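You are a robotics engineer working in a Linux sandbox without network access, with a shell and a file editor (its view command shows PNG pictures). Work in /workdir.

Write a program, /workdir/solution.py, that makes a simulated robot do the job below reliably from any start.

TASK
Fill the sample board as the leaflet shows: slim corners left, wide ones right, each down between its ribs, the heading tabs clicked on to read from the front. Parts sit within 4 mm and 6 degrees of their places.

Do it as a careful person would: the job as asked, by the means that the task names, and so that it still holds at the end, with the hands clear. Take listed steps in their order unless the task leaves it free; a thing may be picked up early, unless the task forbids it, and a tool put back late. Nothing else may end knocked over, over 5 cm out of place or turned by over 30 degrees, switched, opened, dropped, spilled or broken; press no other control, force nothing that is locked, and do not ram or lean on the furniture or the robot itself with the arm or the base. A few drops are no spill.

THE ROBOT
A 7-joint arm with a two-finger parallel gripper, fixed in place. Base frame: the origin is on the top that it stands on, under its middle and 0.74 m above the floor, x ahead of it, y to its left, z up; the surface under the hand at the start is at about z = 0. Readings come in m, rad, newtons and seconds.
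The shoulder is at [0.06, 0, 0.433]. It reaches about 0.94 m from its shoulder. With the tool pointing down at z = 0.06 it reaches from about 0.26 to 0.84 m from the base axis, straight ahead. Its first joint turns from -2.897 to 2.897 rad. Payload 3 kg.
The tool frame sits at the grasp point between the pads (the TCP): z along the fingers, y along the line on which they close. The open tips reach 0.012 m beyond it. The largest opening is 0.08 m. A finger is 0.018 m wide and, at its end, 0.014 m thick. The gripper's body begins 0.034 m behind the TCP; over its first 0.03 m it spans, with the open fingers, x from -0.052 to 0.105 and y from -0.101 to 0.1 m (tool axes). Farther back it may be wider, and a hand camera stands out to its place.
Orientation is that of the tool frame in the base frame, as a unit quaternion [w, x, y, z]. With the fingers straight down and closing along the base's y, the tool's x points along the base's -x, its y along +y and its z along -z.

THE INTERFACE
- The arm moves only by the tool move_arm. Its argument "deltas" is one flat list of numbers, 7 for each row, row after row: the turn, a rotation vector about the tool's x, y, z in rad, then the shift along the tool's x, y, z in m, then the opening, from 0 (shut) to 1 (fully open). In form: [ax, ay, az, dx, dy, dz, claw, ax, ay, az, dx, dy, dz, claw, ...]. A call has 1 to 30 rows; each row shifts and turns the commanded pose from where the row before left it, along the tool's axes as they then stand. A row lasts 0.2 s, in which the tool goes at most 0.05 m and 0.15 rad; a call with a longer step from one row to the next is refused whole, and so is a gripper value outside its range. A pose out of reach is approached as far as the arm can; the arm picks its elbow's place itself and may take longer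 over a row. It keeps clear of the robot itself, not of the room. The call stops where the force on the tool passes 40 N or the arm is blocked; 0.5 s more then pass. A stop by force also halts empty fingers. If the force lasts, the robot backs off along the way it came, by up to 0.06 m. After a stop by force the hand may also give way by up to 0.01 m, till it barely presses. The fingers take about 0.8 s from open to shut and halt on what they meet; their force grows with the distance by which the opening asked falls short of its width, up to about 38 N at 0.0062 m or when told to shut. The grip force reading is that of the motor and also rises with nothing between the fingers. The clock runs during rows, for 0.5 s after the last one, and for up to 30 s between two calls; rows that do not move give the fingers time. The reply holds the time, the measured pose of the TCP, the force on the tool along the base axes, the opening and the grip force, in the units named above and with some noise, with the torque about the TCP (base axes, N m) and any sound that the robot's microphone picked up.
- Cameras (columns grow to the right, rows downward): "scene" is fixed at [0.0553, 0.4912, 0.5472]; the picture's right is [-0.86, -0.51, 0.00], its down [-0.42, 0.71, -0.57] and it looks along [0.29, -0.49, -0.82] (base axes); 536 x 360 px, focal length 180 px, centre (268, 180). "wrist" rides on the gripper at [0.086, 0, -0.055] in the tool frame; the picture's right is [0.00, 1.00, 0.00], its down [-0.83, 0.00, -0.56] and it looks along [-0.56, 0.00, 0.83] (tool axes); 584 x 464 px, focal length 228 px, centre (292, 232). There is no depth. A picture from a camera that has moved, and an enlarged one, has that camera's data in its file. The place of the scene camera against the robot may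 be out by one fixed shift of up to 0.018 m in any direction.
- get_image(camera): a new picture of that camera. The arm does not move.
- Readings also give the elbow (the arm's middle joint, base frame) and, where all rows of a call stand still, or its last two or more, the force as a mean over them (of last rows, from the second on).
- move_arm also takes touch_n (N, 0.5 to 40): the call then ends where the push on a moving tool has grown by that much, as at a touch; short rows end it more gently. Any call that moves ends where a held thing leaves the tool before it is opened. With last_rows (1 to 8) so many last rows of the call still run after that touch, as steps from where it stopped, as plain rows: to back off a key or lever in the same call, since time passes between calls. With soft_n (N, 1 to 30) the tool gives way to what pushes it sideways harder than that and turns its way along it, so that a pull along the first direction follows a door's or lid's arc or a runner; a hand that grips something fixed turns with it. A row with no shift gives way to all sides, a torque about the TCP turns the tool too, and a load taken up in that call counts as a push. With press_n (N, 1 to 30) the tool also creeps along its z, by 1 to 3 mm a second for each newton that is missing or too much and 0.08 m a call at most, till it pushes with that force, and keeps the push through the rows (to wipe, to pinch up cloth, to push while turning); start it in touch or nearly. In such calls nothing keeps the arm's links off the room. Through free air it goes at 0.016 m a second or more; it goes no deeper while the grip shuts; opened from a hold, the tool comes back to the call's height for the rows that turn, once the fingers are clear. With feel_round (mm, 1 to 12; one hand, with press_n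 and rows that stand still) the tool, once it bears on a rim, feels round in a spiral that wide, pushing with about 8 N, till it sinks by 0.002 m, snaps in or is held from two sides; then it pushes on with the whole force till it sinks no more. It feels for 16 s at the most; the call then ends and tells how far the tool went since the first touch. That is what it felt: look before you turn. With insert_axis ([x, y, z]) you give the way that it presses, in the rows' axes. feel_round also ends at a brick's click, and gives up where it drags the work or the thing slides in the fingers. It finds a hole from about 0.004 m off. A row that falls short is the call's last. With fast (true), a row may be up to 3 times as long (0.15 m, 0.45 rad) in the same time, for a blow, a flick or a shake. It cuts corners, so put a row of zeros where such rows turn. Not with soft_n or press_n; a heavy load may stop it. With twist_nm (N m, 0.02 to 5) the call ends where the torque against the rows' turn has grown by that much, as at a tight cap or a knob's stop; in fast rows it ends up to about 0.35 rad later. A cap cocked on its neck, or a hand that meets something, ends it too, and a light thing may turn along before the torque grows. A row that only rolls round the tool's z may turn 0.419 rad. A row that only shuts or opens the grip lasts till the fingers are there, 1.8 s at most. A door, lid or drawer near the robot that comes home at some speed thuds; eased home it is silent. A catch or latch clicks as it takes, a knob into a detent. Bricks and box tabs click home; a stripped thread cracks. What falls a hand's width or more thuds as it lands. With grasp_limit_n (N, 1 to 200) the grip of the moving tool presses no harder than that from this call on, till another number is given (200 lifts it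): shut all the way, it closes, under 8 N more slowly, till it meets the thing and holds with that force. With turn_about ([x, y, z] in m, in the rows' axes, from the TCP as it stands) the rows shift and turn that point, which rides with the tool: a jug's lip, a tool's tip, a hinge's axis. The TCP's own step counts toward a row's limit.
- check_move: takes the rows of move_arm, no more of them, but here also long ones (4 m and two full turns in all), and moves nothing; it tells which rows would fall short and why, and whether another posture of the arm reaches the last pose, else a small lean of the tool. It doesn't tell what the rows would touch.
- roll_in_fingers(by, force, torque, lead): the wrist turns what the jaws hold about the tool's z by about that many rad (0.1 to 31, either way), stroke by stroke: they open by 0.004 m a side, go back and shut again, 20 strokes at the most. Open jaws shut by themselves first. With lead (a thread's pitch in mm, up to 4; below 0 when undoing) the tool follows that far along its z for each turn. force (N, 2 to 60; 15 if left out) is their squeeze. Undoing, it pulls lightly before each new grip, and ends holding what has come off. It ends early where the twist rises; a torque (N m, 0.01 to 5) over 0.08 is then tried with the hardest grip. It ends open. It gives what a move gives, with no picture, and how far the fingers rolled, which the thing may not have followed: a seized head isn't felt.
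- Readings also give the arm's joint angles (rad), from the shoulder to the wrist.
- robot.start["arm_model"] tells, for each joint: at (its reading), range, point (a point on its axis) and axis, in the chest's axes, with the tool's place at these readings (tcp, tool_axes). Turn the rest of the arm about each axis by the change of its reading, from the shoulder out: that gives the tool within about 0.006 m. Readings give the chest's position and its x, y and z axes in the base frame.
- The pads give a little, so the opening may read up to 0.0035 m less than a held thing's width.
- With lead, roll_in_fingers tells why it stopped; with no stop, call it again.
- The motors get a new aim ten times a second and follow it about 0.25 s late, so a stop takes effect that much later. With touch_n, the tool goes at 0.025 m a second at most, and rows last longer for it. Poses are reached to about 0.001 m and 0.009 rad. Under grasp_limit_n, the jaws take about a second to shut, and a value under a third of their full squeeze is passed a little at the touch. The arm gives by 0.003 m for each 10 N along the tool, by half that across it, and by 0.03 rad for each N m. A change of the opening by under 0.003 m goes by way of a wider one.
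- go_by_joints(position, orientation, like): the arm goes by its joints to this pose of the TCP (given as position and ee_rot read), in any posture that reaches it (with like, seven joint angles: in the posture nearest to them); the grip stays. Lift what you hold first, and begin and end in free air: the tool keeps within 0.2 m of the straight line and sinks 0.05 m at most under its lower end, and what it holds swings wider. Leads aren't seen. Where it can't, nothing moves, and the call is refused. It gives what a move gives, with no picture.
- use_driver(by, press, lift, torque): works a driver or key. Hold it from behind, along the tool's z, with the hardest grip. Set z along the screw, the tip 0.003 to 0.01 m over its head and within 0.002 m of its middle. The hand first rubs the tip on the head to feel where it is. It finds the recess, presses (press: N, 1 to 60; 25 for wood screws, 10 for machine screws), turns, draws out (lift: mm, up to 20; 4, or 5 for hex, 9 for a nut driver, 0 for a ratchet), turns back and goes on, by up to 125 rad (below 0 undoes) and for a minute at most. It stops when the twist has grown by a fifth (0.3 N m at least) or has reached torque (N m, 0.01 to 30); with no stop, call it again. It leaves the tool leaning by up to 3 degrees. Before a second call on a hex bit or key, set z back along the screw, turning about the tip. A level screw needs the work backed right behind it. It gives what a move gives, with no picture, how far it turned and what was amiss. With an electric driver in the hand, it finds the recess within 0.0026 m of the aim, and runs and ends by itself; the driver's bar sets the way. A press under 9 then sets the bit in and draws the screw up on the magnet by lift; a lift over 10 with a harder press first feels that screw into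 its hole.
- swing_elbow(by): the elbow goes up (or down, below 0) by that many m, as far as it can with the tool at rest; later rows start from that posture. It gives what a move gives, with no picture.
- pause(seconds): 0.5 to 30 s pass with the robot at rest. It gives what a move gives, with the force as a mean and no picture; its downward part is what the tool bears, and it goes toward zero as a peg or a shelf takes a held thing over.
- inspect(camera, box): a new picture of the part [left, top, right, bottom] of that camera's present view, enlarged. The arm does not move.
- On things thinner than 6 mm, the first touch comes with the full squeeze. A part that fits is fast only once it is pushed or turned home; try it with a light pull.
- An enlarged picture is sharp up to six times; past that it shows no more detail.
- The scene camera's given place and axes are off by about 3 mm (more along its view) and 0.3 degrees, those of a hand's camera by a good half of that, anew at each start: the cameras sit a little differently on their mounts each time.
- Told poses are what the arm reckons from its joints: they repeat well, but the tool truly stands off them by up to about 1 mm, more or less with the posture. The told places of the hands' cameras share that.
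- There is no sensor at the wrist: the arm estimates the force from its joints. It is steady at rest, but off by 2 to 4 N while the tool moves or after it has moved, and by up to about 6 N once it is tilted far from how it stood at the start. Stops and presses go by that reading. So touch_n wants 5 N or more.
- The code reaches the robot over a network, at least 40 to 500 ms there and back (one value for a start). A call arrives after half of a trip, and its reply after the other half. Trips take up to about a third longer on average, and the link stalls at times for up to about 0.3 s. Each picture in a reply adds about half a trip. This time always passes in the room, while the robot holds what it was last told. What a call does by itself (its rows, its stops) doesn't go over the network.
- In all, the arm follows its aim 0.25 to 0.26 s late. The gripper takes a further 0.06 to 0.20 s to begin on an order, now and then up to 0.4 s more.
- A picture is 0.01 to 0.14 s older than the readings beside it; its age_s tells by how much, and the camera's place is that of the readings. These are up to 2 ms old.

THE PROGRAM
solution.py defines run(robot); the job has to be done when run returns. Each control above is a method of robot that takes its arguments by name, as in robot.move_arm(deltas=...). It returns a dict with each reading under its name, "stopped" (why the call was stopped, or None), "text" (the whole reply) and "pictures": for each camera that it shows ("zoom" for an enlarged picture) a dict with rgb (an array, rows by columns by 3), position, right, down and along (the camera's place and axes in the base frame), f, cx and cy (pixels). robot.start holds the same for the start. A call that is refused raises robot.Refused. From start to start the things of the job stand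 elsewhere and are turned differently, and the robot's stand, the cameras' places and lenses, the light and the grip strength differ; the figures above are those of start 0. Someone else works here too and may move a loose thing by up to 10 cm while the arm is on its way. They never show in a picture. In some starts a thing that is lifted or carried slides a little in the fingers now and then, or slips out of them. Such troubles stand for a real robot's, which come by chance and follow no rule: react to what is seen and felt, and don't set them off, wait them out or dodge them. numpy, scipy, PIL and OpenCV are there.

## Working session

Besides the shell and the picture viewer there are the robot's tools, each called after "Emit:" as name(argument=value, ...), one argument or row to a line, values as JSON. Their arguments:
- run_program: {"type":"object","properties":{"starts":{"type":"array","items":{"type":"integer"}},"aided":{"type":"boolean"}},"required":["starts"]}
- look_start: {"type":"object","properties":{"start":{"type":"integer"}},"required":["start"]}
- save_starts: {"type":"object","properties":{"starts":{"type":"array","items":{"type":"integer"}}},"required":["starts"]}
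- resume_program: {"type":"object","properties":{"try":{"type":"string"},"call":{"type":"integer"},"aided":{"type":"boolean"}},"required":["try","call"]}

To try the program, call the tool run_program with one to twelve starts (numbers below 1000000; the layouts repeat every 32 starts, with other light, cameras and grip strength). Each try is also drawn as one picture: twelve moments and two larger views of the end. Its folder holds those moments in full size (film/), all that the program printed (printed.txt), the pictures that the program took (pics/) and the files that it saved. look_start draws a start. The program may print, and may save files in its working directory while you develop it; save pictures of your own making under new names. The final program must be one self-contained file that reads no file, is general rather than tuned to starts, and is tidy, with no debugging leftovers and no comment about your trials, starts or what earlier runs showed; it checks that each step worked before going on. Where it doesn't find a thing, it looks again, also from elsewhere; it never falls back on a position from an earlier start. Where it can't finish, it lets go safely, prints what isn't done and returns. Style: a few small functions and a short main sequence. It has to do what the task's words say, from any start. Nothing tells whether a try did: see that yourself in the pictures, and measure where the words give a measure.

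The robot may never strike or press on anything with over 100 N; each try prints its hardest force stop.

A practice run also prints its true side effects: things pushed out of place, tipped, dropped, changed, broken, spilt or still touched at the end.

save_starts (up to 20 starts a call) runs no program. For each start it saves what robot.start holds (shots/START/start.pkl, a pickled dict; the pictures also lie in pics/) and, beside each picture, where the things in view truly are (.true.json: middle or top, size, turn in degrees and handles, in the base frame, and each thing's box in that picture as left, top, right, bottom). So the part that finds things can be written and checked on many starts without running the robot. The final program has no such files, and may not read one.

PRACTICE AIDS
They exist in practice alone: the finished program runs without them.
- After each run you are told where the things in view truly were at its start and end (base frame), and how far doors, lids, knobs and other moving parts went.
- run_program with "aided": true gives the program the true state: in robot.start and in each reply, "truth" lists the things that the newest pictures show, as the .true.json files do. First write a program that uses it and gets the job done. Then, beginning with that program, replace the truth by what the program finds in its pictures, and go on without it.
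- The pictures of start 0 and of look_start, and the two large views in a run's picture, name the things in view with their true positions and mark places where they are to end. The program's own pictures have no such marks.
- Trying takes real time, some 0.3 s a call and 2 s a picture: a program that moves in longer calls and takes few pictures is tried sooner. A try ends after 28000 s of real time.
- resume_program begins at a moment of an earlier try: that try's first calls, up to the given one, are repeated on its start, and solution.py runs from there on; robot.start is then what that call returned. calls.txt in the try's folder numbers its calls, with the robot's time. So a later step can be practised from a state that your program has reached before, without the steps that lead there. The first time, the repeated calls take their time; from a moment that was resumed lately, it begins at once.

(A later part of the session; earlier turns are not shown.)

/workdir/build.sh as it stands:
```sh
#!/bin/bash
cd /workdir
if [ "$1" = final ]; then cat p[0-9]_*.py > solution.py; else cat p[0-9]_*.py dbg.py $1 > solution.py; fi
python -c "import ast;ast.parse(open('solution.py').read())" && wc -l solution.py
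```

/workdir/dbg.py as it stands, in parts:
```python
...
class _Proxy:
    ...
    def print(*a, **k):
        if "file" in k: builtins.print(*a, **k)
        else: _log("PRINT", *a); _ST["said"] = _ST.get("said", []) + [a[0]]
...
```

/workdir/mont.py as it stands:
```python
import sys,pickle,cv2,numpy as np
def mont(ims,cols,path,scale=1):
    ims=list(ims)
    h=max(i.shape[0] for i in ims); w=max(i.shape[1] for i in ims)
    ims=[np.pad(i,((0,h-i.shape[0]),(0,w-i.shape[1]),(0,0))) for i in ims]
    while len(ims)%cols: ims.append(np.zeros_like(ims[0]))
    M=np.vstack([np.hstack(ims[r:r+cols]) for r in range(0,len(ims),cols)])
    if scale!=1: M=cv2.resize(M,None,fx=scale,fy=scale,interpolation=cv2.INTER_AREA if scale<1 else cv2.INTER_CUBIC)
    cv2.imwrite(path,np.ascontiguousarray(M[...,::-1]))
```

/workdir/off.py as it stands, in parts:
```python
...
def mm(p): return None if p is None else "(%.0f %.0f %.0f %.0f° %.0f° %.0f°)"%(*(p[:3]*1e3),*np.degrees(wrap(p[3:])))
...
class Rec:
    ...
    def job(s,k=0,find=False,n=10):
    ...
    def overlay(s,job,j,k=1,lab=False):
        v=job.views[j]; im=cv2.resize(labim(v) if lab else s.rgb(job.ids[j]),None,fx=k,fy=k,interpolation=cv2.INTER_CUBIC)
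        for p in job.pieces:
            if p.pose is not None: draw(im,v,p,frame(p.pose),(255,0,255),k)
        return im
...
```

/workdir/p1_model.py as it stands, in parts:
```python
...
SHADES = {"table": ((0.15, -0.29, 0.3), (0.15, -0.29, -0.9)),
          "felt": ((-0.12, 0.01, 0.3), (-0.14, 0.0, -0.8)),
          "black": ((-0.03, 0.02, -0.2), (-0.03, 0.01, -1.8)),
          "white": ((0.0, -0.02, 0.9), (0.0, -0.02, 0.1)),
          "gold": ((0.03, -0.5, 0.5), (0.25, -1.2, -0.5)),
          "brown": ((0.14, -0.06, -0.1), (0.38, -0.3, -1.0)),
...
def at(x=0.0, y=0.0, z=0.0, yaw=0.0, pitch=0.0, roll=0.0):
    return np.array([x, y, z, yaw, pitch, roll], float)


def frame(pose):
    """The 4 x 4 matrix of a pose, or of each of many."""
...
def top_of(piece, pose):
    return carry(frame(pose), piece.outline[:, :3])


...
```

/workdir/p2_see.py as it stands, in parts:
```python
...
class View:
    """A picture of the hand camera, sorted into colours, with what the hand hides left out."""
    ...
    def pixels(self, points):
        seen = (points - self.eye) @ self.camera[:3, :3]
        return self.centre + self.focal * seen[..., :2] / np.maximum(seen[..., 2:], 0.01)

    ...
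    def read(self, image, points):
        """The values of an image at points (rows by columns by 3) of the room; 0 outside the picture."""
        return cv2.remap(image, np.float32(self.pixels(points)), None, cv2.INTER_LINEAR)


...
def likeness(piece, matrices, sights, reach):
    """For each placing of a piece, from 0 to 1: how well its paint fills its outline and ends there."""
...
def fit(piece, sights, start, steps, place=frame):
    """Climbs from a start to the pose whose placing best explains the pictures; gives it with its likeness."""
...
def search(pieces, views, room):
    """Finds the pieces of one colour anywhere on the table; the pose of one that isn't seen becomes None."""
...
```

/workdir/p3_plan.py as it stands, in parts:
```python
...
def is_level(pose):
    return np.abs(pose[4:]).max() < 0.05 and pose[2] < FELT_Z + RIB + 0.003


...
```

```bash
cd /workdir && cat p4_act.py && cat dbg.py && cat off.py
```

```text
# ---------------------------------------------------------------- acting

class Trouble(Exception):
    """A step has not worked."""


class Arm:
    """Moves the hand through poses, always counting from where it was last measured."""

    def __init__(self, robot):
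        self.robot, self.opening, self.barred = robot, 0.08, []
        self.note(robot.start)

    def note(self, reply):
        self.reply, self.width = reply, reply["gripper_width"]
        tool = np.eye(4)
        tool[:3, :3], tool[:3, 3] = Rotation.from_quat(np.roll(reply["ee_rot"], -1)).as_matrix(), reply["position"]
        self.hand = tool @ FLIP
        self.pose = pose_of(self.hand)

    def rows(self, poses):
        tools = np.r_[[self.hand], frame(poses)] @ FLIP
        steps = np.linalg.inv(tools[:-1]) @ tools[1:]
        turns = Rotation.from_matrix(steps[:, :3, :3]).as_rotvec()
        return np.c_[turns, steps[:, :3, 3], np.full(len(steps), self.opening / 0.08)].ravel().tolist()

    def reaches(self, pose):
        """Whether a pose is in reach, and not just where the hand has been stopped before."""
        if any(np.abs(frame(pose) - frame(other))[:3].dot((0.1, 0.1, 0.1, 1)).max() < 0.012 for other in self.barred):
            return False
        text = self.robot.check_move(deltas=self.rows([pose]))["text"]
        return "every row is in reach" in text or "another posture" in text

    def is_at(self, pose):
        miss = self.pose - pose
        return not self.reply["stopped"] and np.linalg.norm(miss[:3]) < 0.008 and abs(wrap(miss[3])) < 0.06

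    def attempt(self, poses, step=0.04, **options):
        """Goes as far along the poses as it can; tells whether it got to the last."""
        way = refine([self.pose, *poses], step, 0.125)[1:]
        for stretch in np.array_split(way, -(-len(way) // 30)):
            self.note(self.robot.move_arm(deltas=self.rows(stretch), **options))
            if not self.is_at(stretch[-1]):
                return False
        return True

    def insist(self, arrived):
        if not arrived:
            raise Trouble((self.reply["stopped"] or "the arm fell short").split(";")[0])

    def go(self, poses, **options):
        self.insist(self.attempt(poses, **options))

    def travel(self, room, end):
        """Takes the route to a pose. Its middle goes by the joints, as straight moves would wind the elbow out."""
        first, *middle, _ = route(room, self.pose, end)
        self.go([first])
        for pose in middle:
            orientation = np.roll(Rotation.from_matrix((frame(pose) @ FLIP)[:3, :3]).as_quat(), 1)
            try:
                self.note(self.robot.go_by_joints(position=pose[:3].tolist(), orientation=orientation.tolist(),
                                                  like=upright(pose).tolist()))
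            except self.robot.Refused:
                self.go([pose])
            self.insist(self.is_at(pose))
        if np.abs(frame(end) - self.hand).max() > 0.01:
            self.go([end])

    def press_down(self, force, **options):
        """Presses straight down; tells whether a click was heard."""
        self.attempt([self.pose] * 8, press_n=force, insert_axis=(-(self.hand @ FLIP)[2, :3]).tolist(), **options)
        return "heard" in self.reply["text"]

    def grip(self, opening):
        self.opening = opening
        self.note(self.robot.move_arm(deltas=[0] * 6 + [opening / 0.08]))


class Job:
    """What is known of the place, and the steps that are taken in it."""

    def __init__(self, robot):
        self.arm, self.room, self.pieces = Arm(robot), None, list_pieces()
        self.grey, self.mount = None, np.zeros(6)

    def look(self):
        picture = self.arm.robot.get_image(camera="wrist")["pictures"]["wrist"]
        if self.grey is None:  # the gripper's grey body fills the picture's last rows
            self.grey = np.median(tints(picture["rgb"])[-10:], (0, 1))
        return View(picture, self.arm.hand, self.arm.width, self.grey, self.mount)

    def look_from(self, pose):
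        while cramped(outward(pose, -0.015)):
            pose = outward(pose, 0.01)
        self.arm.travel(self.room, pose)
        return self.look()

    def find_board(self):
        """Finds the board from above and calibrates the camera on it; gives its pose and the views."""
        for y in (0.05, 0.18, -0.08):
            first = self.look_from(at(0.38, y, 0.34, pitch=0.45))
            board = spot_board(first)
            if board is None and self.room:  # the pieces on it cut the felt up
                board = self.room.board
            if board is not None:
                views = [first] + [self.look_from(compose(board, pose)) for pose in BOARD_VIEWS]
                self.mount, board, misfit = calibrate(views, board)
                if misfit < 0.3:
                    return board, views
        raise Trouble("the board was not found")

    def survey(self, shift=0.0):
        """Finds the board, the room and all the pieces afresh."""
        self.arm.opening = 0.08
        board, views = self.find_board()
        views += [self.look_from(compose(board, at(shift) + pose)) for pose in TABLE_VIEWS]
        for view in views:
            view.remount(self.mount)
        self.room = Room(views, board)
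        for view in views:
            self.room.blank(view)
        for piece in self.pieces:
            piece.goal = compose(board, piece.slot)
        for colour in dict.fromkeys(piece.colour for piece in self.pieces):
            search([piece for piece in self.pieces if piece.colour == colour], views, self.room)

    def recheck(self, piece, expected):
        """Measures a piece from close by."""
        view, rise = self.look(), 0.001 * (expected[2] > 0 and is_level(expected))
        piece.pose = refit(piece, view, expected, at(0.015, 0.015, 0, 0.2), at(0.001, 0.001, rise, 0.02))
        if piece.pose is None:
            raise Trouble(f"the {piece.name} is not where it was")
        if piece.text:
            piece.pose, _ = read_tab(piece, piece.pose, [view])

    def choose(self, piece):
        """A grasp and a target: the piece's place, else the rib behind it, else a spot to take it from anew."""
        room, heights = self.room, height_map(self.room, self.pieces)
        others = height_map(room, [other for other in self.pieces if other is not piece])
        grasps, rim = list_grasps(piece), rim_points(piece)

        def way(start, pose, grip):
            hand = compose(pose, grip)
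            return route(room, start, hover(hand, pose)) + [hand]

        def can_hold(grasp, pose):
            approach = way(self.arm.pose, pose, grasp.held)
            return is_clear(room, others, approach[-3:], grasp.opening, local(grasp.held, rim)) and self.arm.reaches(approach[-1])

        @cache
        def can_take(grasp):
            approach = way(self.arm.pose, piece.pose, grasp.pose)
            load = local(grasp.held, rim) if piece.pose[2] == 0 else rim[:0]
            return (is_clear(room, heights, approach, grasp.opening)
                    and is_clear(room, others, approach[-3:], grasp.width, load) and self.arm.reaches(approach[-1]))

        def can_bring(grasp, target):
            lifted = hover(compose(piece.pose, grasp.pose), piece.pose)
            return can_take(grasp) and can_hold(grasp, target) and is_clear(
                room, others, [lifted] + way(lifted, target, grasp.held), grasp.width, local(grasp.held, rim))

        targets = [piece.goal] + [behind(piece, back) for back in (0.012, 0.02, 0.027, 0.034, 0.041) if is_slidable(piece)]
        endings = [(grasp, target) for target in targets for grasp in grasps if grasp.lengthwise]
        for grasp, target in endings:
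            if is_level(piece.pose) and can_bring(grasp, target):
                return grasp, target
        firsts = list(islice(filter(can_take, grasps), 4))
        seconds = list(islice((grasp for grasp, target in endings if firsts and can_hold(grasp, target)), 3))
        for spot in free_spots(room, others, piece):
            if any(can_hold(second, spot) for second in seconds) or (firsts and not seconds and piece.pose[2] > 0):
                for first in firsts:
                    if can_bring(first, spot):
                        return first, spot
        raise Trouble(f"there is no way to take the {piece.name} to its place")

    def pick(self, piece, grasp):
        """Takes hold of a piece and lifts it; gives False if a close look shows that a new plan is needed."""
        planned, self.arm.opening = piece.pose, grasp.opening
        self.arm.travel(self.room, hover(compose(planned, grasp.pose), planned))
        self.recheck(piece, planned)
        if apart(piece, piece.pose, planned) > 0.008:
            return False
        hand = compose(piece.pose, grasp.pose)
        self.arm.go([up(hand, 0.02), hand], touch_n=8)
        self.arm.grip(0)
        if not -0.005 < self.arm.width - grasp.width < grasp.opening - grasp.width - 0.006:
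            self.arm.grip(grasp.opening)
            raise Trouble(f"the fingers missed the {piece.name}")
        self.arm.go([hover(hand, piece.pose)], step=0.015)
        return True

    def has_slid(self, piece, grasp):
        """Whether the piece is seen to sit in the fingers otherwise than it was taken."""
        in_hand = np.linalg.inv(frame(grasp.held))
        slide = refit(piece, self.look(), at(), at(0.015), at(0.001), lambda shifts: self.arm.hand @ frame(shifts) @ in_hand)
        return slide is None or abs(slide[0]) > 0.003

    def seat(self, piece, hand):
        """Lowers a piece into its slot or onto its pegs, feeling round for them; tells whether it went home."""
        self.arm.go([up(hand, 0.009)], step=0.01)
        clicked = self.arm.press_down(8)
        if self.arm.pose[2] - hand[2] > 0.0025:
            clicked |= self.arm.press_down(25 if piece.text else 10, feel_round=4)
        if piece.text and not clicked:
            clicked = self.arm.press_down(25)
        return (clicked or not piece.text) and self.arm.pose[2] - hand[2] < 0.0025

    def put(self, piece, grasp, target):
        """Sets a piece down; one that will not go into its place is taken back to where it lay."""
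        hand = compose(target, grasp.held)
        self.arm.travel(self.room, hover(hand, target))
        if target[2] > 0 and self.has_slid(piece, grasp) or target is piece.goal and not self.seat(piece, hand):
            print(f"The {piece.name} does not sit right and is taken anew.")
            self.arm.go([hover(hand, target)], step=0.015)
            target, hand = piece.pose, compose(piece.pose, grasp.pose)
            self.arm.travel(self.room, hover(hand, target))
        if target is not piece.goal:
            self.arm.attempt([up(hand, 0.015), up(hand, 0.0005)], touch_n=8)
        self.arm.grip(grasp.opening)
        self.arm.go([hover(self.arm.pose, target)], step=0.015)
        self.recheck(piece, target)
        if target is piece.goal and apart(piece, piece.pose, target) > 0.003:
            piece.pose = None  # the board may have crept

    def move(self, piece, grasp, target):
        """Picks and puts. A pose that can't be got to is barred from later plans, unless a piece was at fault."""
        aim = compose(piece.pose, grasp.pose)
        try:
            if self.pick(piece, grasp):
                aim = compose(target, grasp.held)
                self.put(piece, grasp, target)
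        except Trouble as trouble:
            if piece.pose is not None and "left the tool" not in str(trouble):
                self.arm.barred.append(aim)
            raise

    def slide(self, piece):
        """Pushes a corner that lies behind its slot into it, the fingers astride its apex."""
        heights = height_map(self.room, [other for other in self.pieces if other is not piece])
        ahead = at(*piece.goal[:3], self.room.board[3])
        back = local(ahead, piece.pose[None, :3])[0, 0]
        for pitch, opening in product((0.15, 0.35, 0.55), (0.04, 0.025)):
            lead, drop = 0.009 * np.cos(pitch) + 0.012 * np.sin(pitch), tip_drop(pitch)
            end = compose(ahead, at(lead - opening / 2, 0, RIB + 0.002 + drop, 0, pitch))
            start = compose(ahead, at(lead - opening / 2 + back + 0.01, 0, RIB + 0.002 + drop, 0, pitch))
            approach = route(self.room, self.arm.pose, up(start, 0.025))
            if is_clear(self.room, heights, approach + [start, end], opening) and self.arm.reaches(end):
                self.arm.opening = opening
                self.arm.travel(self.room, approach[-1])
                self.arm.go([start], touch_n=8)
                self.arm.attempt([end], step=0.004, touch_n=8)
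                self.arm.go([start, up(start, 0.025)], step=0.015)
                self.recheck(piece, piece.goal)
                return True
        return False

    def let_go(self):
        """Sets down whatever the hand may hold, and raises the hand."""
        if self.arm.opening == 0 and self.arm.width > 0.005:
            self.arm.attempt([up(self.arm.pose, 0.016 - self.arm.pose[2])], touch_n=8)
            self.arm.grip(min(self.arm.width + 0.008, 0.08))
        self.arm.attempt([up(self.arm.pose, max(0.065 - self.arm.pose[2], 0))], step=0.015)

    def settle(self, piece):
        """Works on a piece till it is seen in its place, looking round afresh after any trouble."""
        surveys = 0
        for _ in range(12):
            try:
                if is_home(piece) or piece.pose is None and surveys == 3:
                    return
                if piece.pose is None:
                    surveys += 1
                    self.survey(shift=0.03 * (1 - surveys))
                elif not (lies_behind(piece) and self.slide(piece)):
                    self.move(piece, *self.choose(piece))
            except Trouble as trouble:
                print(f"Trying again: {trouble}.")
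                self.let_go()
                piece.pose = None


def run(robot):
    job = Job(robot)
    try:
        job.survey()
        for _ in range(3):
            for piece in job.pieces:
                job.settle(piece)
            job.survey()
            if all(map(is_home, job.pieces)):
                break
    except Trouble as trouble:
        print(f"Stopped: {trouble}.")
        job.let_go()
    left = [piece.name for piece in job.pieces if not is_home(piece)]
    print("Not done: " + ", ".join(left) if left else "The board is filled.")


# ======== dev only
import pickle as _pk, time as _t, traceback as _tb
_LOG = open("log.txt", "w"); _REC = []; _ST = {"truth": None, "n": 0, "pic": 0}
def _log(*a): print(f"[{_ST['n']}]", *a, file=_LOG, flush=True)
def _mm(p): return None if p is None else "(%.1f %.1f %.1f %.1f°" % (p[0]*1e3, p[1]*1e3, p[2]*1e3, np.degrees(wrap(p[3]))) + (" %.0f° %.0f°)" % tuple(np.degrees(p[4:])) if np.abs(p[4:]).max() > .008 else ")")
def _true(piece):
    name = piece.colour + " heading tab" if piece.text else piece.name + " sample"
    for t in _ST["truth"] or []:
        if t["name"] == name:
            a = np.radians(t["yaw"] + 90); c = np.array(t["centre"]); tilt = np.radians(t["tilt"])
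            if piece.text: return at(c[0], c[1], c[2] - .007, wrap(a - np.pi / 2), tilt)
            return at(*(c[:2] + np.array([np.cos(a), np.sin(a)]) * (.0467 + .707 * piece.width) / 2), c[2] - .009, wrap(a + .75 * np.pi), tilt)
def _side(out):
    b = bearing(out["position"]); return (np.array(out["elbow"]) - SHOULDER) @ [-np.sin(b), np.cos(b), 0]
class _Proxy:
    def __init__(s, r): s.r = r; s.start = r.start; s.Refused = r.Refused
    def __getattr__(s, k):
        def f(**kw):
            _ST["n"] += 1
            out = getattr(s.r, k)(**kw)
            if k in ("get_image", "inspect"): _ST["truth"] = out.get("truth"); _ST["pic"] += 1; _ST["last"] = out["pictures"]
            elif k == "check_move":
                if "every row is in reach" not in out["text"]: _log("  check:", out["text"][:150].replace("\n", " "))
            else:
                extra = [l for l in out["text"].split("\n") if not l.startswith(("clock", "position", "ee_rot", "wrist_force", "ft_torque", "gripper_width", "grip_force", "joint angles", "elbow", "chest", "mean force", "joints allow", "head pan", "hardest press", "stops so far", "stopped in"))]
                _log(" ", k, len(kw.get("deltas", [])) // 7, {a: b for a, b in kw.items() if a not in ("deltas", "insert_axis")} or "", np.round(np.array(out["position"]) * 1e3, 1).tolist(), "w%.1f" % (out["gripper_width"] * 1e3), "F", np.round(out["wrist_force"]).tolist(), "q4 %.2f side %.0f t%.0f" % (out["joint angles"][3], _side(out) * 1e3, out["clock"]), (out["stopped"] or "").split(";")[0], " ".join(extra)[:260])
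                if "leant" in out["text"] or "thud" in out["text"]: _log("ALERT", " ".join(extra)[:200])
            return out
        return f
def _wrap(owner, name, after):
    old = owner[name] if isinstance(owner, dict) else getattr(owner, name)
    def new(*a, **k):
        out = old(*a, **k); after(out, *a, **k); return out
    if isinstance(owner, dict): owner[name] = new
    else: setattr(owner, name, new)
_G = globals()
def _a_fit(out, *a): _ST["score"] = out[1]; _ST["fit"] = out[0]
_wrap(_G, "fit", _a_fit)
def _a_refit(out, piece, view, start, spread, steps, place=frame):
    M = place(_ST["fit"][None])[0]; e = pose_of(M); T = _true(piece)
    _log("refit" if place is frame else "held ", piece.name, "pic", _ST["pic"], "score %.2f" % _ST["score"], "moved", _mm(_ST["fit"] - start), "err", None if T is None else _mm(e - T), "true-goal", None if T is None or np.linalg.norm(T[:2] - piece.goal[:2]) > .06 else _mm(T - piece.goal))
    _REC.append(dict(kind="refit", pic=_ST["pic"], piece=piece.name, start=start, fit=_ST["fit"], M=M, M0=place(start[None])[0], true=T, held=place is not frame, score=_ST["score"]))
_wrap(_G, "refit", _a_refit)
def _a_look(out, job): _REC.append(dict(kind="look", pic=_ST["pic"], picture=_ST["last"]["wrist"], hand=job.arm.hand, width=job.arm.width, truth=_ST["truth"]))
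_wrap(Job, "look", _a_look)
_wrap(Job, "choose", lambda out, job, p: _log("CHOOSE", p.name, "at", _mm(p.pose), "grasp", _mm(out[0].pose), "w", out[0].width, "to", "goal" if out[1] is p.goal else _mm(out[1])))
_wrap(Job, "seat", lambda out, job, p, hand: _log("SEAT", p.name, out, _mm(job.arm.pose - hand), (job.arm.reply["stopped"] or "").split(";")[0][-50:], "heard" in job.arm.reply["text"]))
def _a_find(out, job, **k):
    _ST["job"] = job
    _REC.append(dict(kind="survey", pic=_ST["pic"], mount=job.mount, board=job.room.board, poses=[p.pose for p in job.pieces]))
    _log("FOUND", "; ".join(f"{p.name[:-7] if not p.text else p.name}:{'=' + _mm(p.pose - p.goal) if is_home(p) else _mm(p.pose)}" for p in job.pieces))
_wrap(Job, "survey", _a_find)
_wrap(_G, "calibrate", lambda out, *a: _log("CAL", np.round(out[0] * 1e3, 1), _mm(out[1]), round(out[2], 3)))
_run = run
def run(robot):
    global print
    import builtins
    def print(*a, **k):
        if "file" in k: builtins.print(*a, **k)
        else: _log("PRINT", *a); _ST["said"] = _ST.get("said", []) + [a[0]]
    t0 = _t.process_time()
    try: _run(_Proxy(robot))
    except Exception: _log(_tb.format_exc()); print(_tb.format_exc()[-400:])
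    _log("cpu", _t.process_time() - t0)
    builtins.print(len(_ST.get("said", [])), "prints; last:", _ST.get("said", [""])[-1])
    job = _ST.get("job")
    if job: _pk.dump(dict(rec=_REC, grey=job.grey, mount=job.mount, board=job.room.board), open("rec.pkl", "wb"))
import pickle,glob,numpy as np,cv2,time,sys
from mont import mont
for f in sorted(glob.glob('p[0-9]_*.py')): exec(compile(open(f).read(),f,'exec'))
np.set_printoptions(suppress=True,linewidth=200)
def mm(p): return None if p is None else "(%.0f %.0f %.0f %.0f° %.0f° %.0f°)"%(*(p[:3]*1e3),*np.degrees(wrap(p[3:])))
def draw(im,view,piece,M,col=(0,255,0),k=1):
    P=carry(M,piece.outline[:,:3]); cv2.polylines(im,[np.int32(((view.pixels(P)+.5)*k-.5)*16)],True,col,1,cv2.LINE_AA,4)
SHOW=np.array([(220,190,130),(120,170,170),(0,0,0),(255,255,255),(255,230,0),(110,50,20),(255,0,0),(0,200,0),(0,0,255),(255,120,0)],np.uint8)
def labim(v): return (SHOW[v.label]*(.5+.5*v.clear[...,None])+np.array([60,0,60])*(1-v.clear[...,None])).astype(np.uint8)
class Rec:
    def __init__(s,run,start):
        D=pickle.load(open(f'runs/{run:03d}_start{start}/rec.pkl','rb')); s.D=D
        s.looks={r['pic']:r for r in D['rec'] if r['kind']=='look'}; s.fits={r['pic']:r for r in D['rec'] if r['kind']=='refit'}
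        s.surveys=[r for r in D['rec'] if r['kind']=='survey']
    def mount(s,i): return ([r for r in s.surveys if r['pic']<i] or s.surveys)[-1 if i>s.surveys[0]['pic'] else 0]['mount']
    def view(s,i,mount=None): L=s.looks[i]; return View(L['picture'],L['hand'],L['width'],s.D['grey'],s.mount(i) if mount is None else mount)
    def rgb(s,i): return s.looks[i]['picture']['rgb']
    def job(s,k=0,find=False,n=10):
        S=s.surveys[k]; job=Job.__new__(Job); job.mount=S['mount']; job.ids=list(range(S['pic']-n+1,S['pic']+1)); job.views=V=[s.view(i,S['mount']) for i in job.ids]
        job.room=Room(V,S['board']); job.pieces=list_pieces()
        for v in V: job.room.blank(v)
        for p,q in zip(job.pieces,S['poses']): p.goal=compose(S['board'],p.slot); p.pose=q
        if find:
            for c in dict.fromkeys(p.colour for p in job.pieces): search([p for p in job.pieces if p.colour==c],V,job.room)
        class FakeArm:
            pose=at(.4,0,.1,0,.3); barred=[]
            def reaches(s,p): return True
        job.arm=FakeArm(); return job
    def crop(s,i,k=2,half=100,lab=False):
        v=s.view(i); F=s.fits[i]; p={p.name:p for p in list_pieces()}[F['piece']]
        im=cv2.resize(labim(v) if lab else s.rgb(i),None,fx=k,fy=k,interpolation=cv2.INTER_CUBIC)
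        if F['true'] is not None: draw(im,v,p,frame(F['true']*(1,1,1,1,0,0)),(0,255,0),k)
        draw(im,v,p,F['M'],(255,0,255),k)
        c=np.int32(v.pixels(carry(F['M0'],np.array([[.028,.028,.01]] if not p.text else [[0,0,.01]])))[0]*k); h=half*k
        return cv2.copyMakeBorder(im,h,h,h,h,cv2.BORDER_CONSTANT)[c[1]:c[1]+2*h,c[0]:c[0]+2*h]
    def overlay(s,job,j,k=1,lab=False):
        v=job.views[j]; im=cv2.resize(labim(v) if lab else s.rgb(job.ids[j]),None,fx=k,fy=k,interpolation=cv2.INTER_CUBIC)
        for p in job.pieces:
            if p.pose is not None: draw(im,v,p,frame(p.pose),(255,0,255),k)
        return im
def why(room,heights,poses,opening,load=np.zeros((0,3))):
    way=refine(poses,.02,.2)
    for i,pose in list(enumerate(way))[::-1]:
        for n,pts in [(f'hand{k}',lattice(b,.02)) for k,b in enumerate(HAND)]+[(f'fing{k}',lattice(b,.006)) for k,b in enumerate(fingers(opening))]+[('load',load)]:
            P=carry(frame(pose),pts)
            if not is_free(room,heights,P):
                k=(P[:,2]-room.under(P,heights)).argmin(); return f'{n} {i}/{len(way)} '+(f'{P[k].round(3)} h={room.under(P,heights)[k]:.3f}' if P[k,2]<room.under(P,heights)[k] else 'plate')
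    d=np.linalg.norm(wrist(way)[0]-SHOULDER,axis=-1)
    if d.min()<.21: return f'cramped {d.min():.3f} at {mm(way[d.argmin()])}'
    if max(abs(twist(p)) for p in way)>2.8: return 'twist'
    return 'ok' if is_clear(room,heights,poses,opening,load) else 'joint/plate'
def explain(job,p,target,sl=slice(0,30)):
    room=job.room; H=height_map(room,job.pieces); O=height_map(room,[q for q in job.pieces if q is not p])
    for g in list_grasps(p)[sl]:
        h=compose(p.pose,g.pose); a=why(room,H,route(room,job.arm.pose,hover(h,p.pose))+[h],g.opening)
        h2=compose(target,g.held); trip=[hover(h,p.pose)]+route(room,hover(h,p.pose),hover(h2,target))+[h2]
        print('     ',mm(g.pose),a,'|',why(room,O,trip,g.opening,local(g.held,rim_points(p))))
```

```bash
cd /workdir && ./build.sh && cat > t4.py <<'EOF'
from off import *
for s in [0,1,2,3,4,6,7,8,9,10,11,12]:
    R=Rec(16,s); job=R.job()
    print('START',s,mm(job.room.board),'missing',[p.name for p in job.pieces if p.pose is None],'odd',[(p.name,mm(p.pose)) for p in job.pieces if p.pose is not None and (p.pose[2]!=0 or not is_level(p.pose))])
EOF
python t4.py
```

```text
968 solution.py
START 0 (349 234 0 3° 0° 0°) missing [] odd [('medium gold corner', '(470 607 7 135° 3° -3°)'), ('wide gold corner', '(539 -16 6 137° 6° 3°)'), ('slim tab', '(525 -188 12 154° -16° 15°)'), ('medium tab', '(633 508 2 -56° 7° 25°)'), ('wide tab', '(624 -72 9 -82° 8° 9°)')]
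START 1 (293 235 0 1° 0° 0°) missing [] odd [('slim gold corner', '(392 -158 8 133° 2° -2°)'), ('medium gold corner', '(482 606 7 132° 5° -6°)'), ('wide gold corner', '(550 -24 9 126° 2° -7°)'), ('slim tab', '(545 -157 -0 -78° 8° 20°)'), ('wide tab', '(640 -108 7 98° -0° -7°)')]
START 2 (364 285 0 -3° 0° 0°) missing [] odd [('slim tab', '(539 -90 0 -59° 10° 6°)')]
START 3 (347 -163 0 -49° 0° 0°) missing [] odd [('slim gold corner', '(111 -438 9 82° 5° -1°)'), ('wide gold corner', '(301 -463 2 93° -7° -2°)'), ('slim tab', '(212 -535 0 -127° 10° 13°)')]
START 4 (307 233 0 0° 0° 0°) missing [] odd [('slim tab', '(531 -181 0 -87° 10° 15°)'), ('medium tab', '(638 562 1 72° 9° -20°)'), ('wide tab', '(619 -87 8 -75° -1° 6°)')]
START 6 (330 135 0 -1° 0° 0°) missing ['medium tab'] odd [('slim gold corner', '(351 -288 6 102° 3° 1°)'), ('slim tab', '(530 -233 3 -85° 11° 15°)'), ('wide tab', '(645 -153 13 -99° -4° 9°)')]
START 7 (344 332 0 -1° 0° 0°) missing [] odd [('medium gold corner', '(471 707 7 134° 1° -4°)'), ('medium tab', '(611 632 1 -65° 5° 19°)'), ('wide tab', '(646 25 11 -128° 4° 0°)')]
START 8 (353 296 0 -1° 0° 0°) missing [] odd []
START 9 (303 249 0 1° 0° 0°) missing [] odd [('medium gold corner', '(471 607 7 134° 4° -4°)'), ('slim tab', '(580 -173 -0 22° 10° -26°)'), ('medium tab', '(628 554 -2 -105° -10° 21°)')]
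START 10 (272 278 0 4° 0° 0°) missing [] odd [('slim tab', '(554 -92 2 -162° -11° 25°)')]
START 11 (335 141 0 -5° 0° 0°) missing [] odd [('slim tab', '(550 -246 0 -90° 7° 21°)'), ('wide tab', '(599 -192 5 -73° -8° 1°)')]
START 12 (358 35 0 4° 0° 0°) missing [] odd [('slim tab', '(509 -331 1 -101° 8° 7°)'), ('medium tab', '(649 316 0 -53° 8° 23°)')]
```

```bash
cd /workdir && cat mont.py && cat > t5.py <<'EOF'
from off import *
R=Rec(16,6); job=R.job()
ims=[R.overlay(job,j) for j in (6,7,8,9)]
cv2.imwrite('v/a.png',np.vstack([np.hstack(ims[:2]),np.hstack(ims[2:])])[...,::-1])
ims=[R.overlay(job,j,lab=True) for j in (6,7,8,9)]
cv2.imwrite('v/b.png',np.vstack([np.hstack(ims[:2]),np.hstack(ims[2:])])[...,::-1])
EOF
python t5.py
```

```text
import sys,pickle,cv2,numpy as np
def mont(ims,cols,path,scale=1):
    ims=list(ims)
    h=max(i.shape[0] for i in ims); w=max(i.shape[1] for i in ims)
    ims=[np.pad(i,((0,h-i.shape[0]),(0,w-i.shape[1]),(0,0))) for i in ims]
    while len(ims)%cols: ims.append(np.zeros_like(ims[0]))
    M=np.vstack([np.hstack(ims[r:r+cols]) for r in range(0,len(ims),cols)])
    if scale!=1: M=cv2.resize(M,None,fx=scale,fy=scale,interpolation=cv2.INTER_AREA if scale<1 else cv2.INTER_CUBIC)
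    cv2.imwrite(path,np.ascontiguousarray(M[...,::-1]))
```

View /workdir/v/a.png

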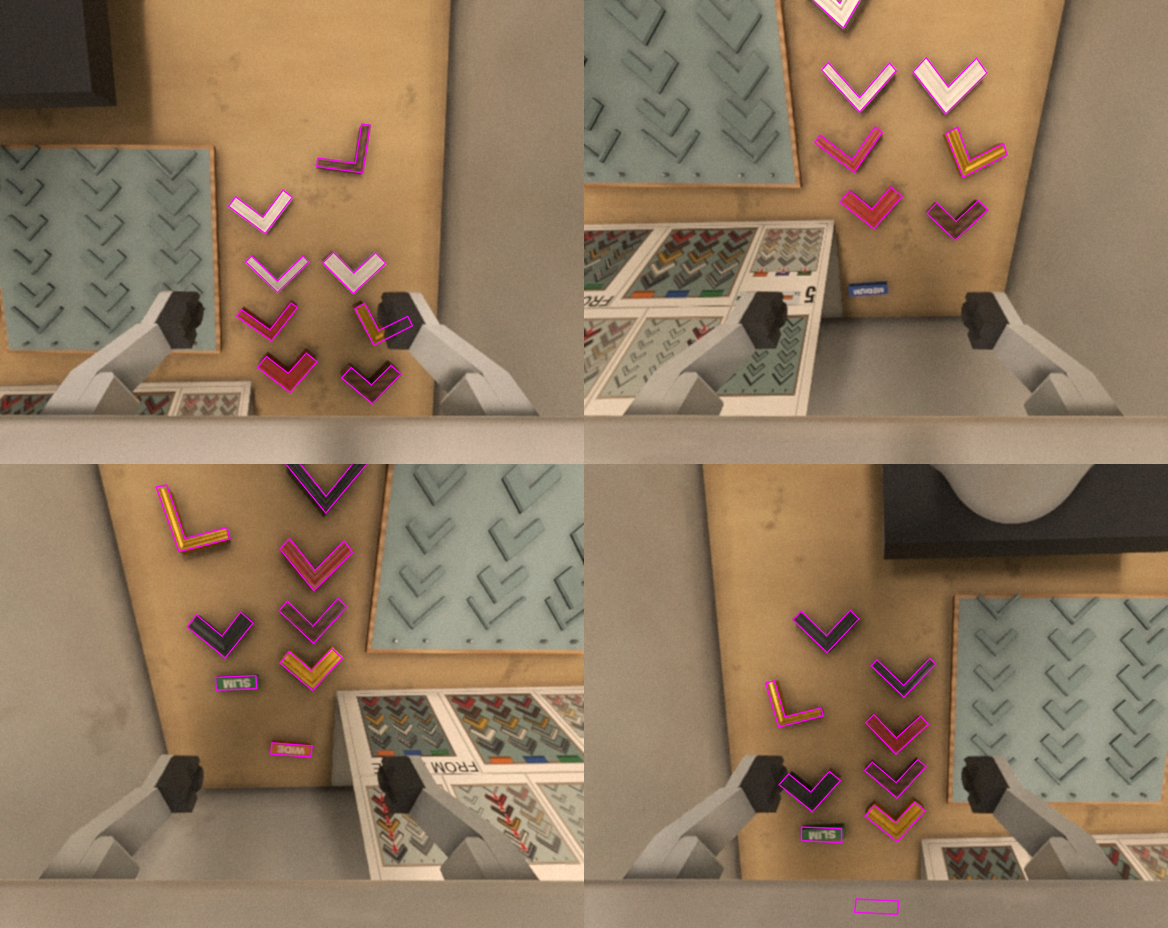

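View /workdir/v/b.png

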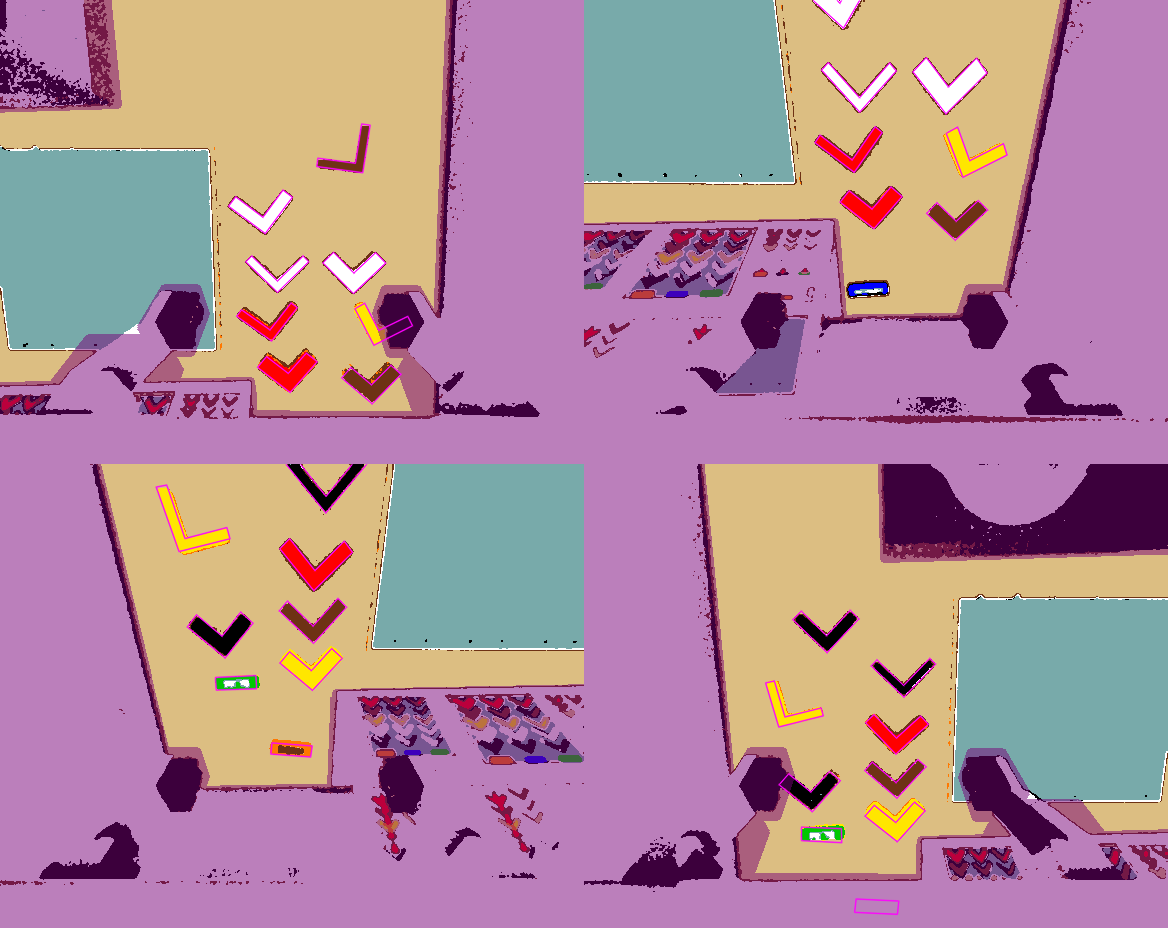

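```bash
cd /workdir && cat truth.py; ls shots/6 shots/6/pics; python - <<'EOF'
import json
T=json.load(open('/workdir/shots/6/pics/000_scene.true.json')) if __import__('os').path.exists('/workdir/shots/6/pics/000_scene.true.json') else None
print(type(T), len(T)); print(T[:2] if isinstance(T,list) else list(T.items())[:2])
EOF
```

```text
import json,glob,numpy as np,pickle,os
def truth(s):
    T={}
    for f in glob.glob(f'/workdir/shots/{s}/pics/*.true.json'):
        for t in json.load(open(f))['things']: T[t['name']]=t
    f=f'/workdir/runs/010_start{s}/views.pkl'
    if os.path.exists(f):
        for c in pickle.load(open(f,'rb'))['views'][:5 if s in(3,5,28,31) else 10]:
            for t in c['truth'] or []: T[t['name']]=t
    return T
shots/6:
pics
start.pkl

shots/6/pics:
000_scene.json
000_scene.png
000_scene.true.json
000_wrist.json
000_wrist.png
000_wrist.true.json
<class 'dict'> 2
[('time_s', 0.0), ('things', [{'name': 'sample board', 'centre': [0.332, 0.137, 0.011], 'size': [0.336, 0.317, 0.022], 'yaw': -91.0, 'tilt': 0, 'foot_top_z': [0.0, 0.022], 'box': [206, 133, 331, 242]}, {'name': 'slim black corner sample', 'centre': [0.286, -0.102, 0.009], 'size': [0.093, 0.055, 0.017], 'yaw': -90.0, 'tilt': 0, 'foot_top_z': [0.0, 0.017], 'box': [309, 141, 326, 157]}, {'name': 'slim white corner sample', 'centre': [0.368, 0.394, 0.009], 'size': [0.093, 0.055, 0.017], 'yaw': -91.0, 'tilt': 0, 'foot_top_z': [0.0, 0.017], 'box': [204, 218, 226, 242]}, {'name': 'slim gold corner sample', 'centre': [0.329, -0.273, 0.009], 'size': [0.093, 0.055, 0.017], 'yaw': -123.0, 'tilt': 0, 'foot_top_z': [0.0, 0.017], 'box': [320, 114, 340, 126]}, {'name': 'slim brown corner sample', 'centre': [0.201, 0.504, 0.009], 'size': [0.093, 0.055, 0.017], 'yaw': -54.0, 'tilt': 0, 'foot_top_z':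 [0.0, 0.017], 'box': [215, 274, 236, 312]}, {'name': 'slim red corner sample', 'centre': [0.445, 0.378, 0.009], 'size': [0.093, 0.055, 0.017], 'yaw': -83.0, 'tilt': 0, 'foot_top_z': [0.0, 0.017], 'box': [192, 200, 213, 224]}, {'name': 'medium black corner sample', 'centre': [0.217, -0.211, 0.009], 'size': [0.093, 0.059, 0.017], 'yaw': -89.0, 'tilt': 0, 'foot_top_z': [0.0, 0.017], 'box': [337, 133, 354, 149]}, {'name': 'medium white corner sample', 'centre': [0.278, 0.374, 0.009], 'size': [0.093, 0.059, 0.017], 'yaw': -84.0, 'tilt': 0, 'foot_top_z': [0.0, 0.017], 'box': [229, 229, 250, 255]}, {'name': 'medium gold corner sample', 'centre': [0.455, 0.548, 0.009], 'size': [0.093, 0.059, 0.017], 'yaw': -107.0, 'tilt': 0, 'foot_top_z': [0.0, 0.017], 'box': [140, 238, 173, 262]}, {'name': 'medium brown corner sample', 'centre': [0.441, -0.116, 0.009], 'size': [0.093, 0.059, 0.017], 'yaw': -89.0, 'tilt': 0, 'foot_top_z': [0.0, 0.017], 'box': [281, 122, 297, 137]}, {'name': 'medium red corner sample', 'centre': [0.371, -0.113, 0.009], 'size': [0.093, 0.059, 0.017], 'yaw': -94.0, 'tilt': 0, 'foot_top_z': [0.0, 0.017], 'box': [294, 130, 310, 145]}, {'name': 'wide black corner sample', 'centre': [0.457, -0.247, 0.009], 'size': [0.093, 0.062, 0.017], 'yaw': -87.0, 'tilt': 0, 'foot_top_z': [0.0, 0.017], 'box': [294, 104, 310, 118]}, {'name': 'wide white corner sample', 'centre': [0.369, 0.508, 0.009], 'size': [0.093, 0.062, 0.017], 'yaw': -92.0, 'tilt': 0, 'foot_top_z': [0.0, 0.017], 'box': [173, 245, 200, 271]}, {'name': 'wide gold corner sample', 'centre': [0.509, -0.117, 0.009], 'size': [0.093, 0.062, 0.017], 'yaw': -87.0, 'tilt': 0, 'foot_top_z': [0.0, 0.017], 'box': [268, 115, 284, 130]}, {'name': 'wide brown corner sample', 'centre': [0.551, 0.537, 0.009], 'size': [0.093, 0.062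, 0.017], 'yaw': -87.0, 'tilt': 0, 'foot_top_z': [0.0, 0.017], 'box': [129, 216, 155, 241]}, {'name': 'wide red corner sample', 'centre': [0.528, 0.406, 0.009], 'size': [0.093, 0.062, 0.017], 'yaw': -86.0, 'tilt': 0, 'foot_top_z': [0.0, 0.017], 'box': [169, 192, 190, 215]}])]
```

```bash
cd /workdir && cat > t6.py <<'EOF'
import off
from off import *
old=View.paint
def mk(k):
    def paint(self,colour):
        mask = np.float32(self.label == list(SHADES).index(colour))
        lettering = int(0.008 * self.focal / self.eye[2]) * 2 + 1
        if k>0: mask = cv2.dilate(mask, cv2.getStructuringElement(cv2.MORPH_CROSS, (3, 3)))
        mask = cv2.morphologyEx(mask, cv2.MORPH_CLOSE, cv2.getStructuringElement(cv2.MORPH_ELLIPSE, (lettering,) * 2))
        if k<0: mask = cv2.erode(mask, cv2.getStructuringElement(cv2.MORPH_CROSS, (3, 3)))
        return cv2.GaussianBlur(mask, (0, 0), 0.8)
    return paint
off.fit_resting=lambda piece,sights,start: fit(piece,sights,start,at(.001,.001,0,.02))
crops=[]
for s in [0,1,2,3,4,6,7,8,9,10,11,12]:
    R=Rec(16,s); job=R.job(); line=f'{s}: '
    for p in job.pieces[-3:]:
        for k in (0,1):
            View.paint=mk(k); search([p],job.views,job.room)
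            sc=0 if p.pose is None else likeness(p,frame(p.pose[None]),[(v,v.paint(p.colour)) for v in job.views],.003)[0]
            line+='%.2f '%sc
        line+='| '
        View.paint=old
        if p.pose is not None:
            j=min(range(10),key=lambda j:np.linalg.norm(job.views[j].eye-p.pose[:3])+10*(job.views[j].read(job.views[j].clear,top_of(p,p.pose)[None]).min()<.5))
            v=job.views[j]; c=np.int32(v.pixels(p.pose[:3])); 
            a=R.overlay(job,j,4); b=R.overlay(job,j,4,True)
            crops+=[im[max(4*c[1]-70,0):4*c[1]+70,max(4*c[0]-110,0):4*c[0]+110] for im in (a,b)]
    print(line)
mont(crops[:48],6,'v/a.png')
EOF
python t6.py
```

```text
0: 0.70 0.83 | 0.61 0.74 | 0.63 0.45 | 
1: 0.56 0.74 | 0.42 0.68 | 0.68 0.42 | 
2: 0.70 0.76 | 0.60 0.75 | 0.58 0.39 | 
3: 0.69 0.78 | 0.66 0.74 | 0.52 0.48 | 
4: 0.62 0.79 | 0.62 0.71 | 0.65 0.44 | 
6: 0.61 0.72 | 0.00 0.50 | 0.56 0.43 | 
7: 0.64 0.75 | 0.71 0.75 | 0.63 0.45 | 
8: 0.67 0.77 | 0.71 0.77 | 0.67 0.44 | 
9: 0.51 0.74 | 0.55 0.70 | 0.61 0.40 | 
10: 0.58 0.74 | 0.56 0.70 | 0.64 0.44 | 
11: 0.59 0.76 | 0.65 0.77 | 0.67 0.50 | 
12: 0.73 0.75 | 0.60 0.73 | 0.64 0.51 | 
```

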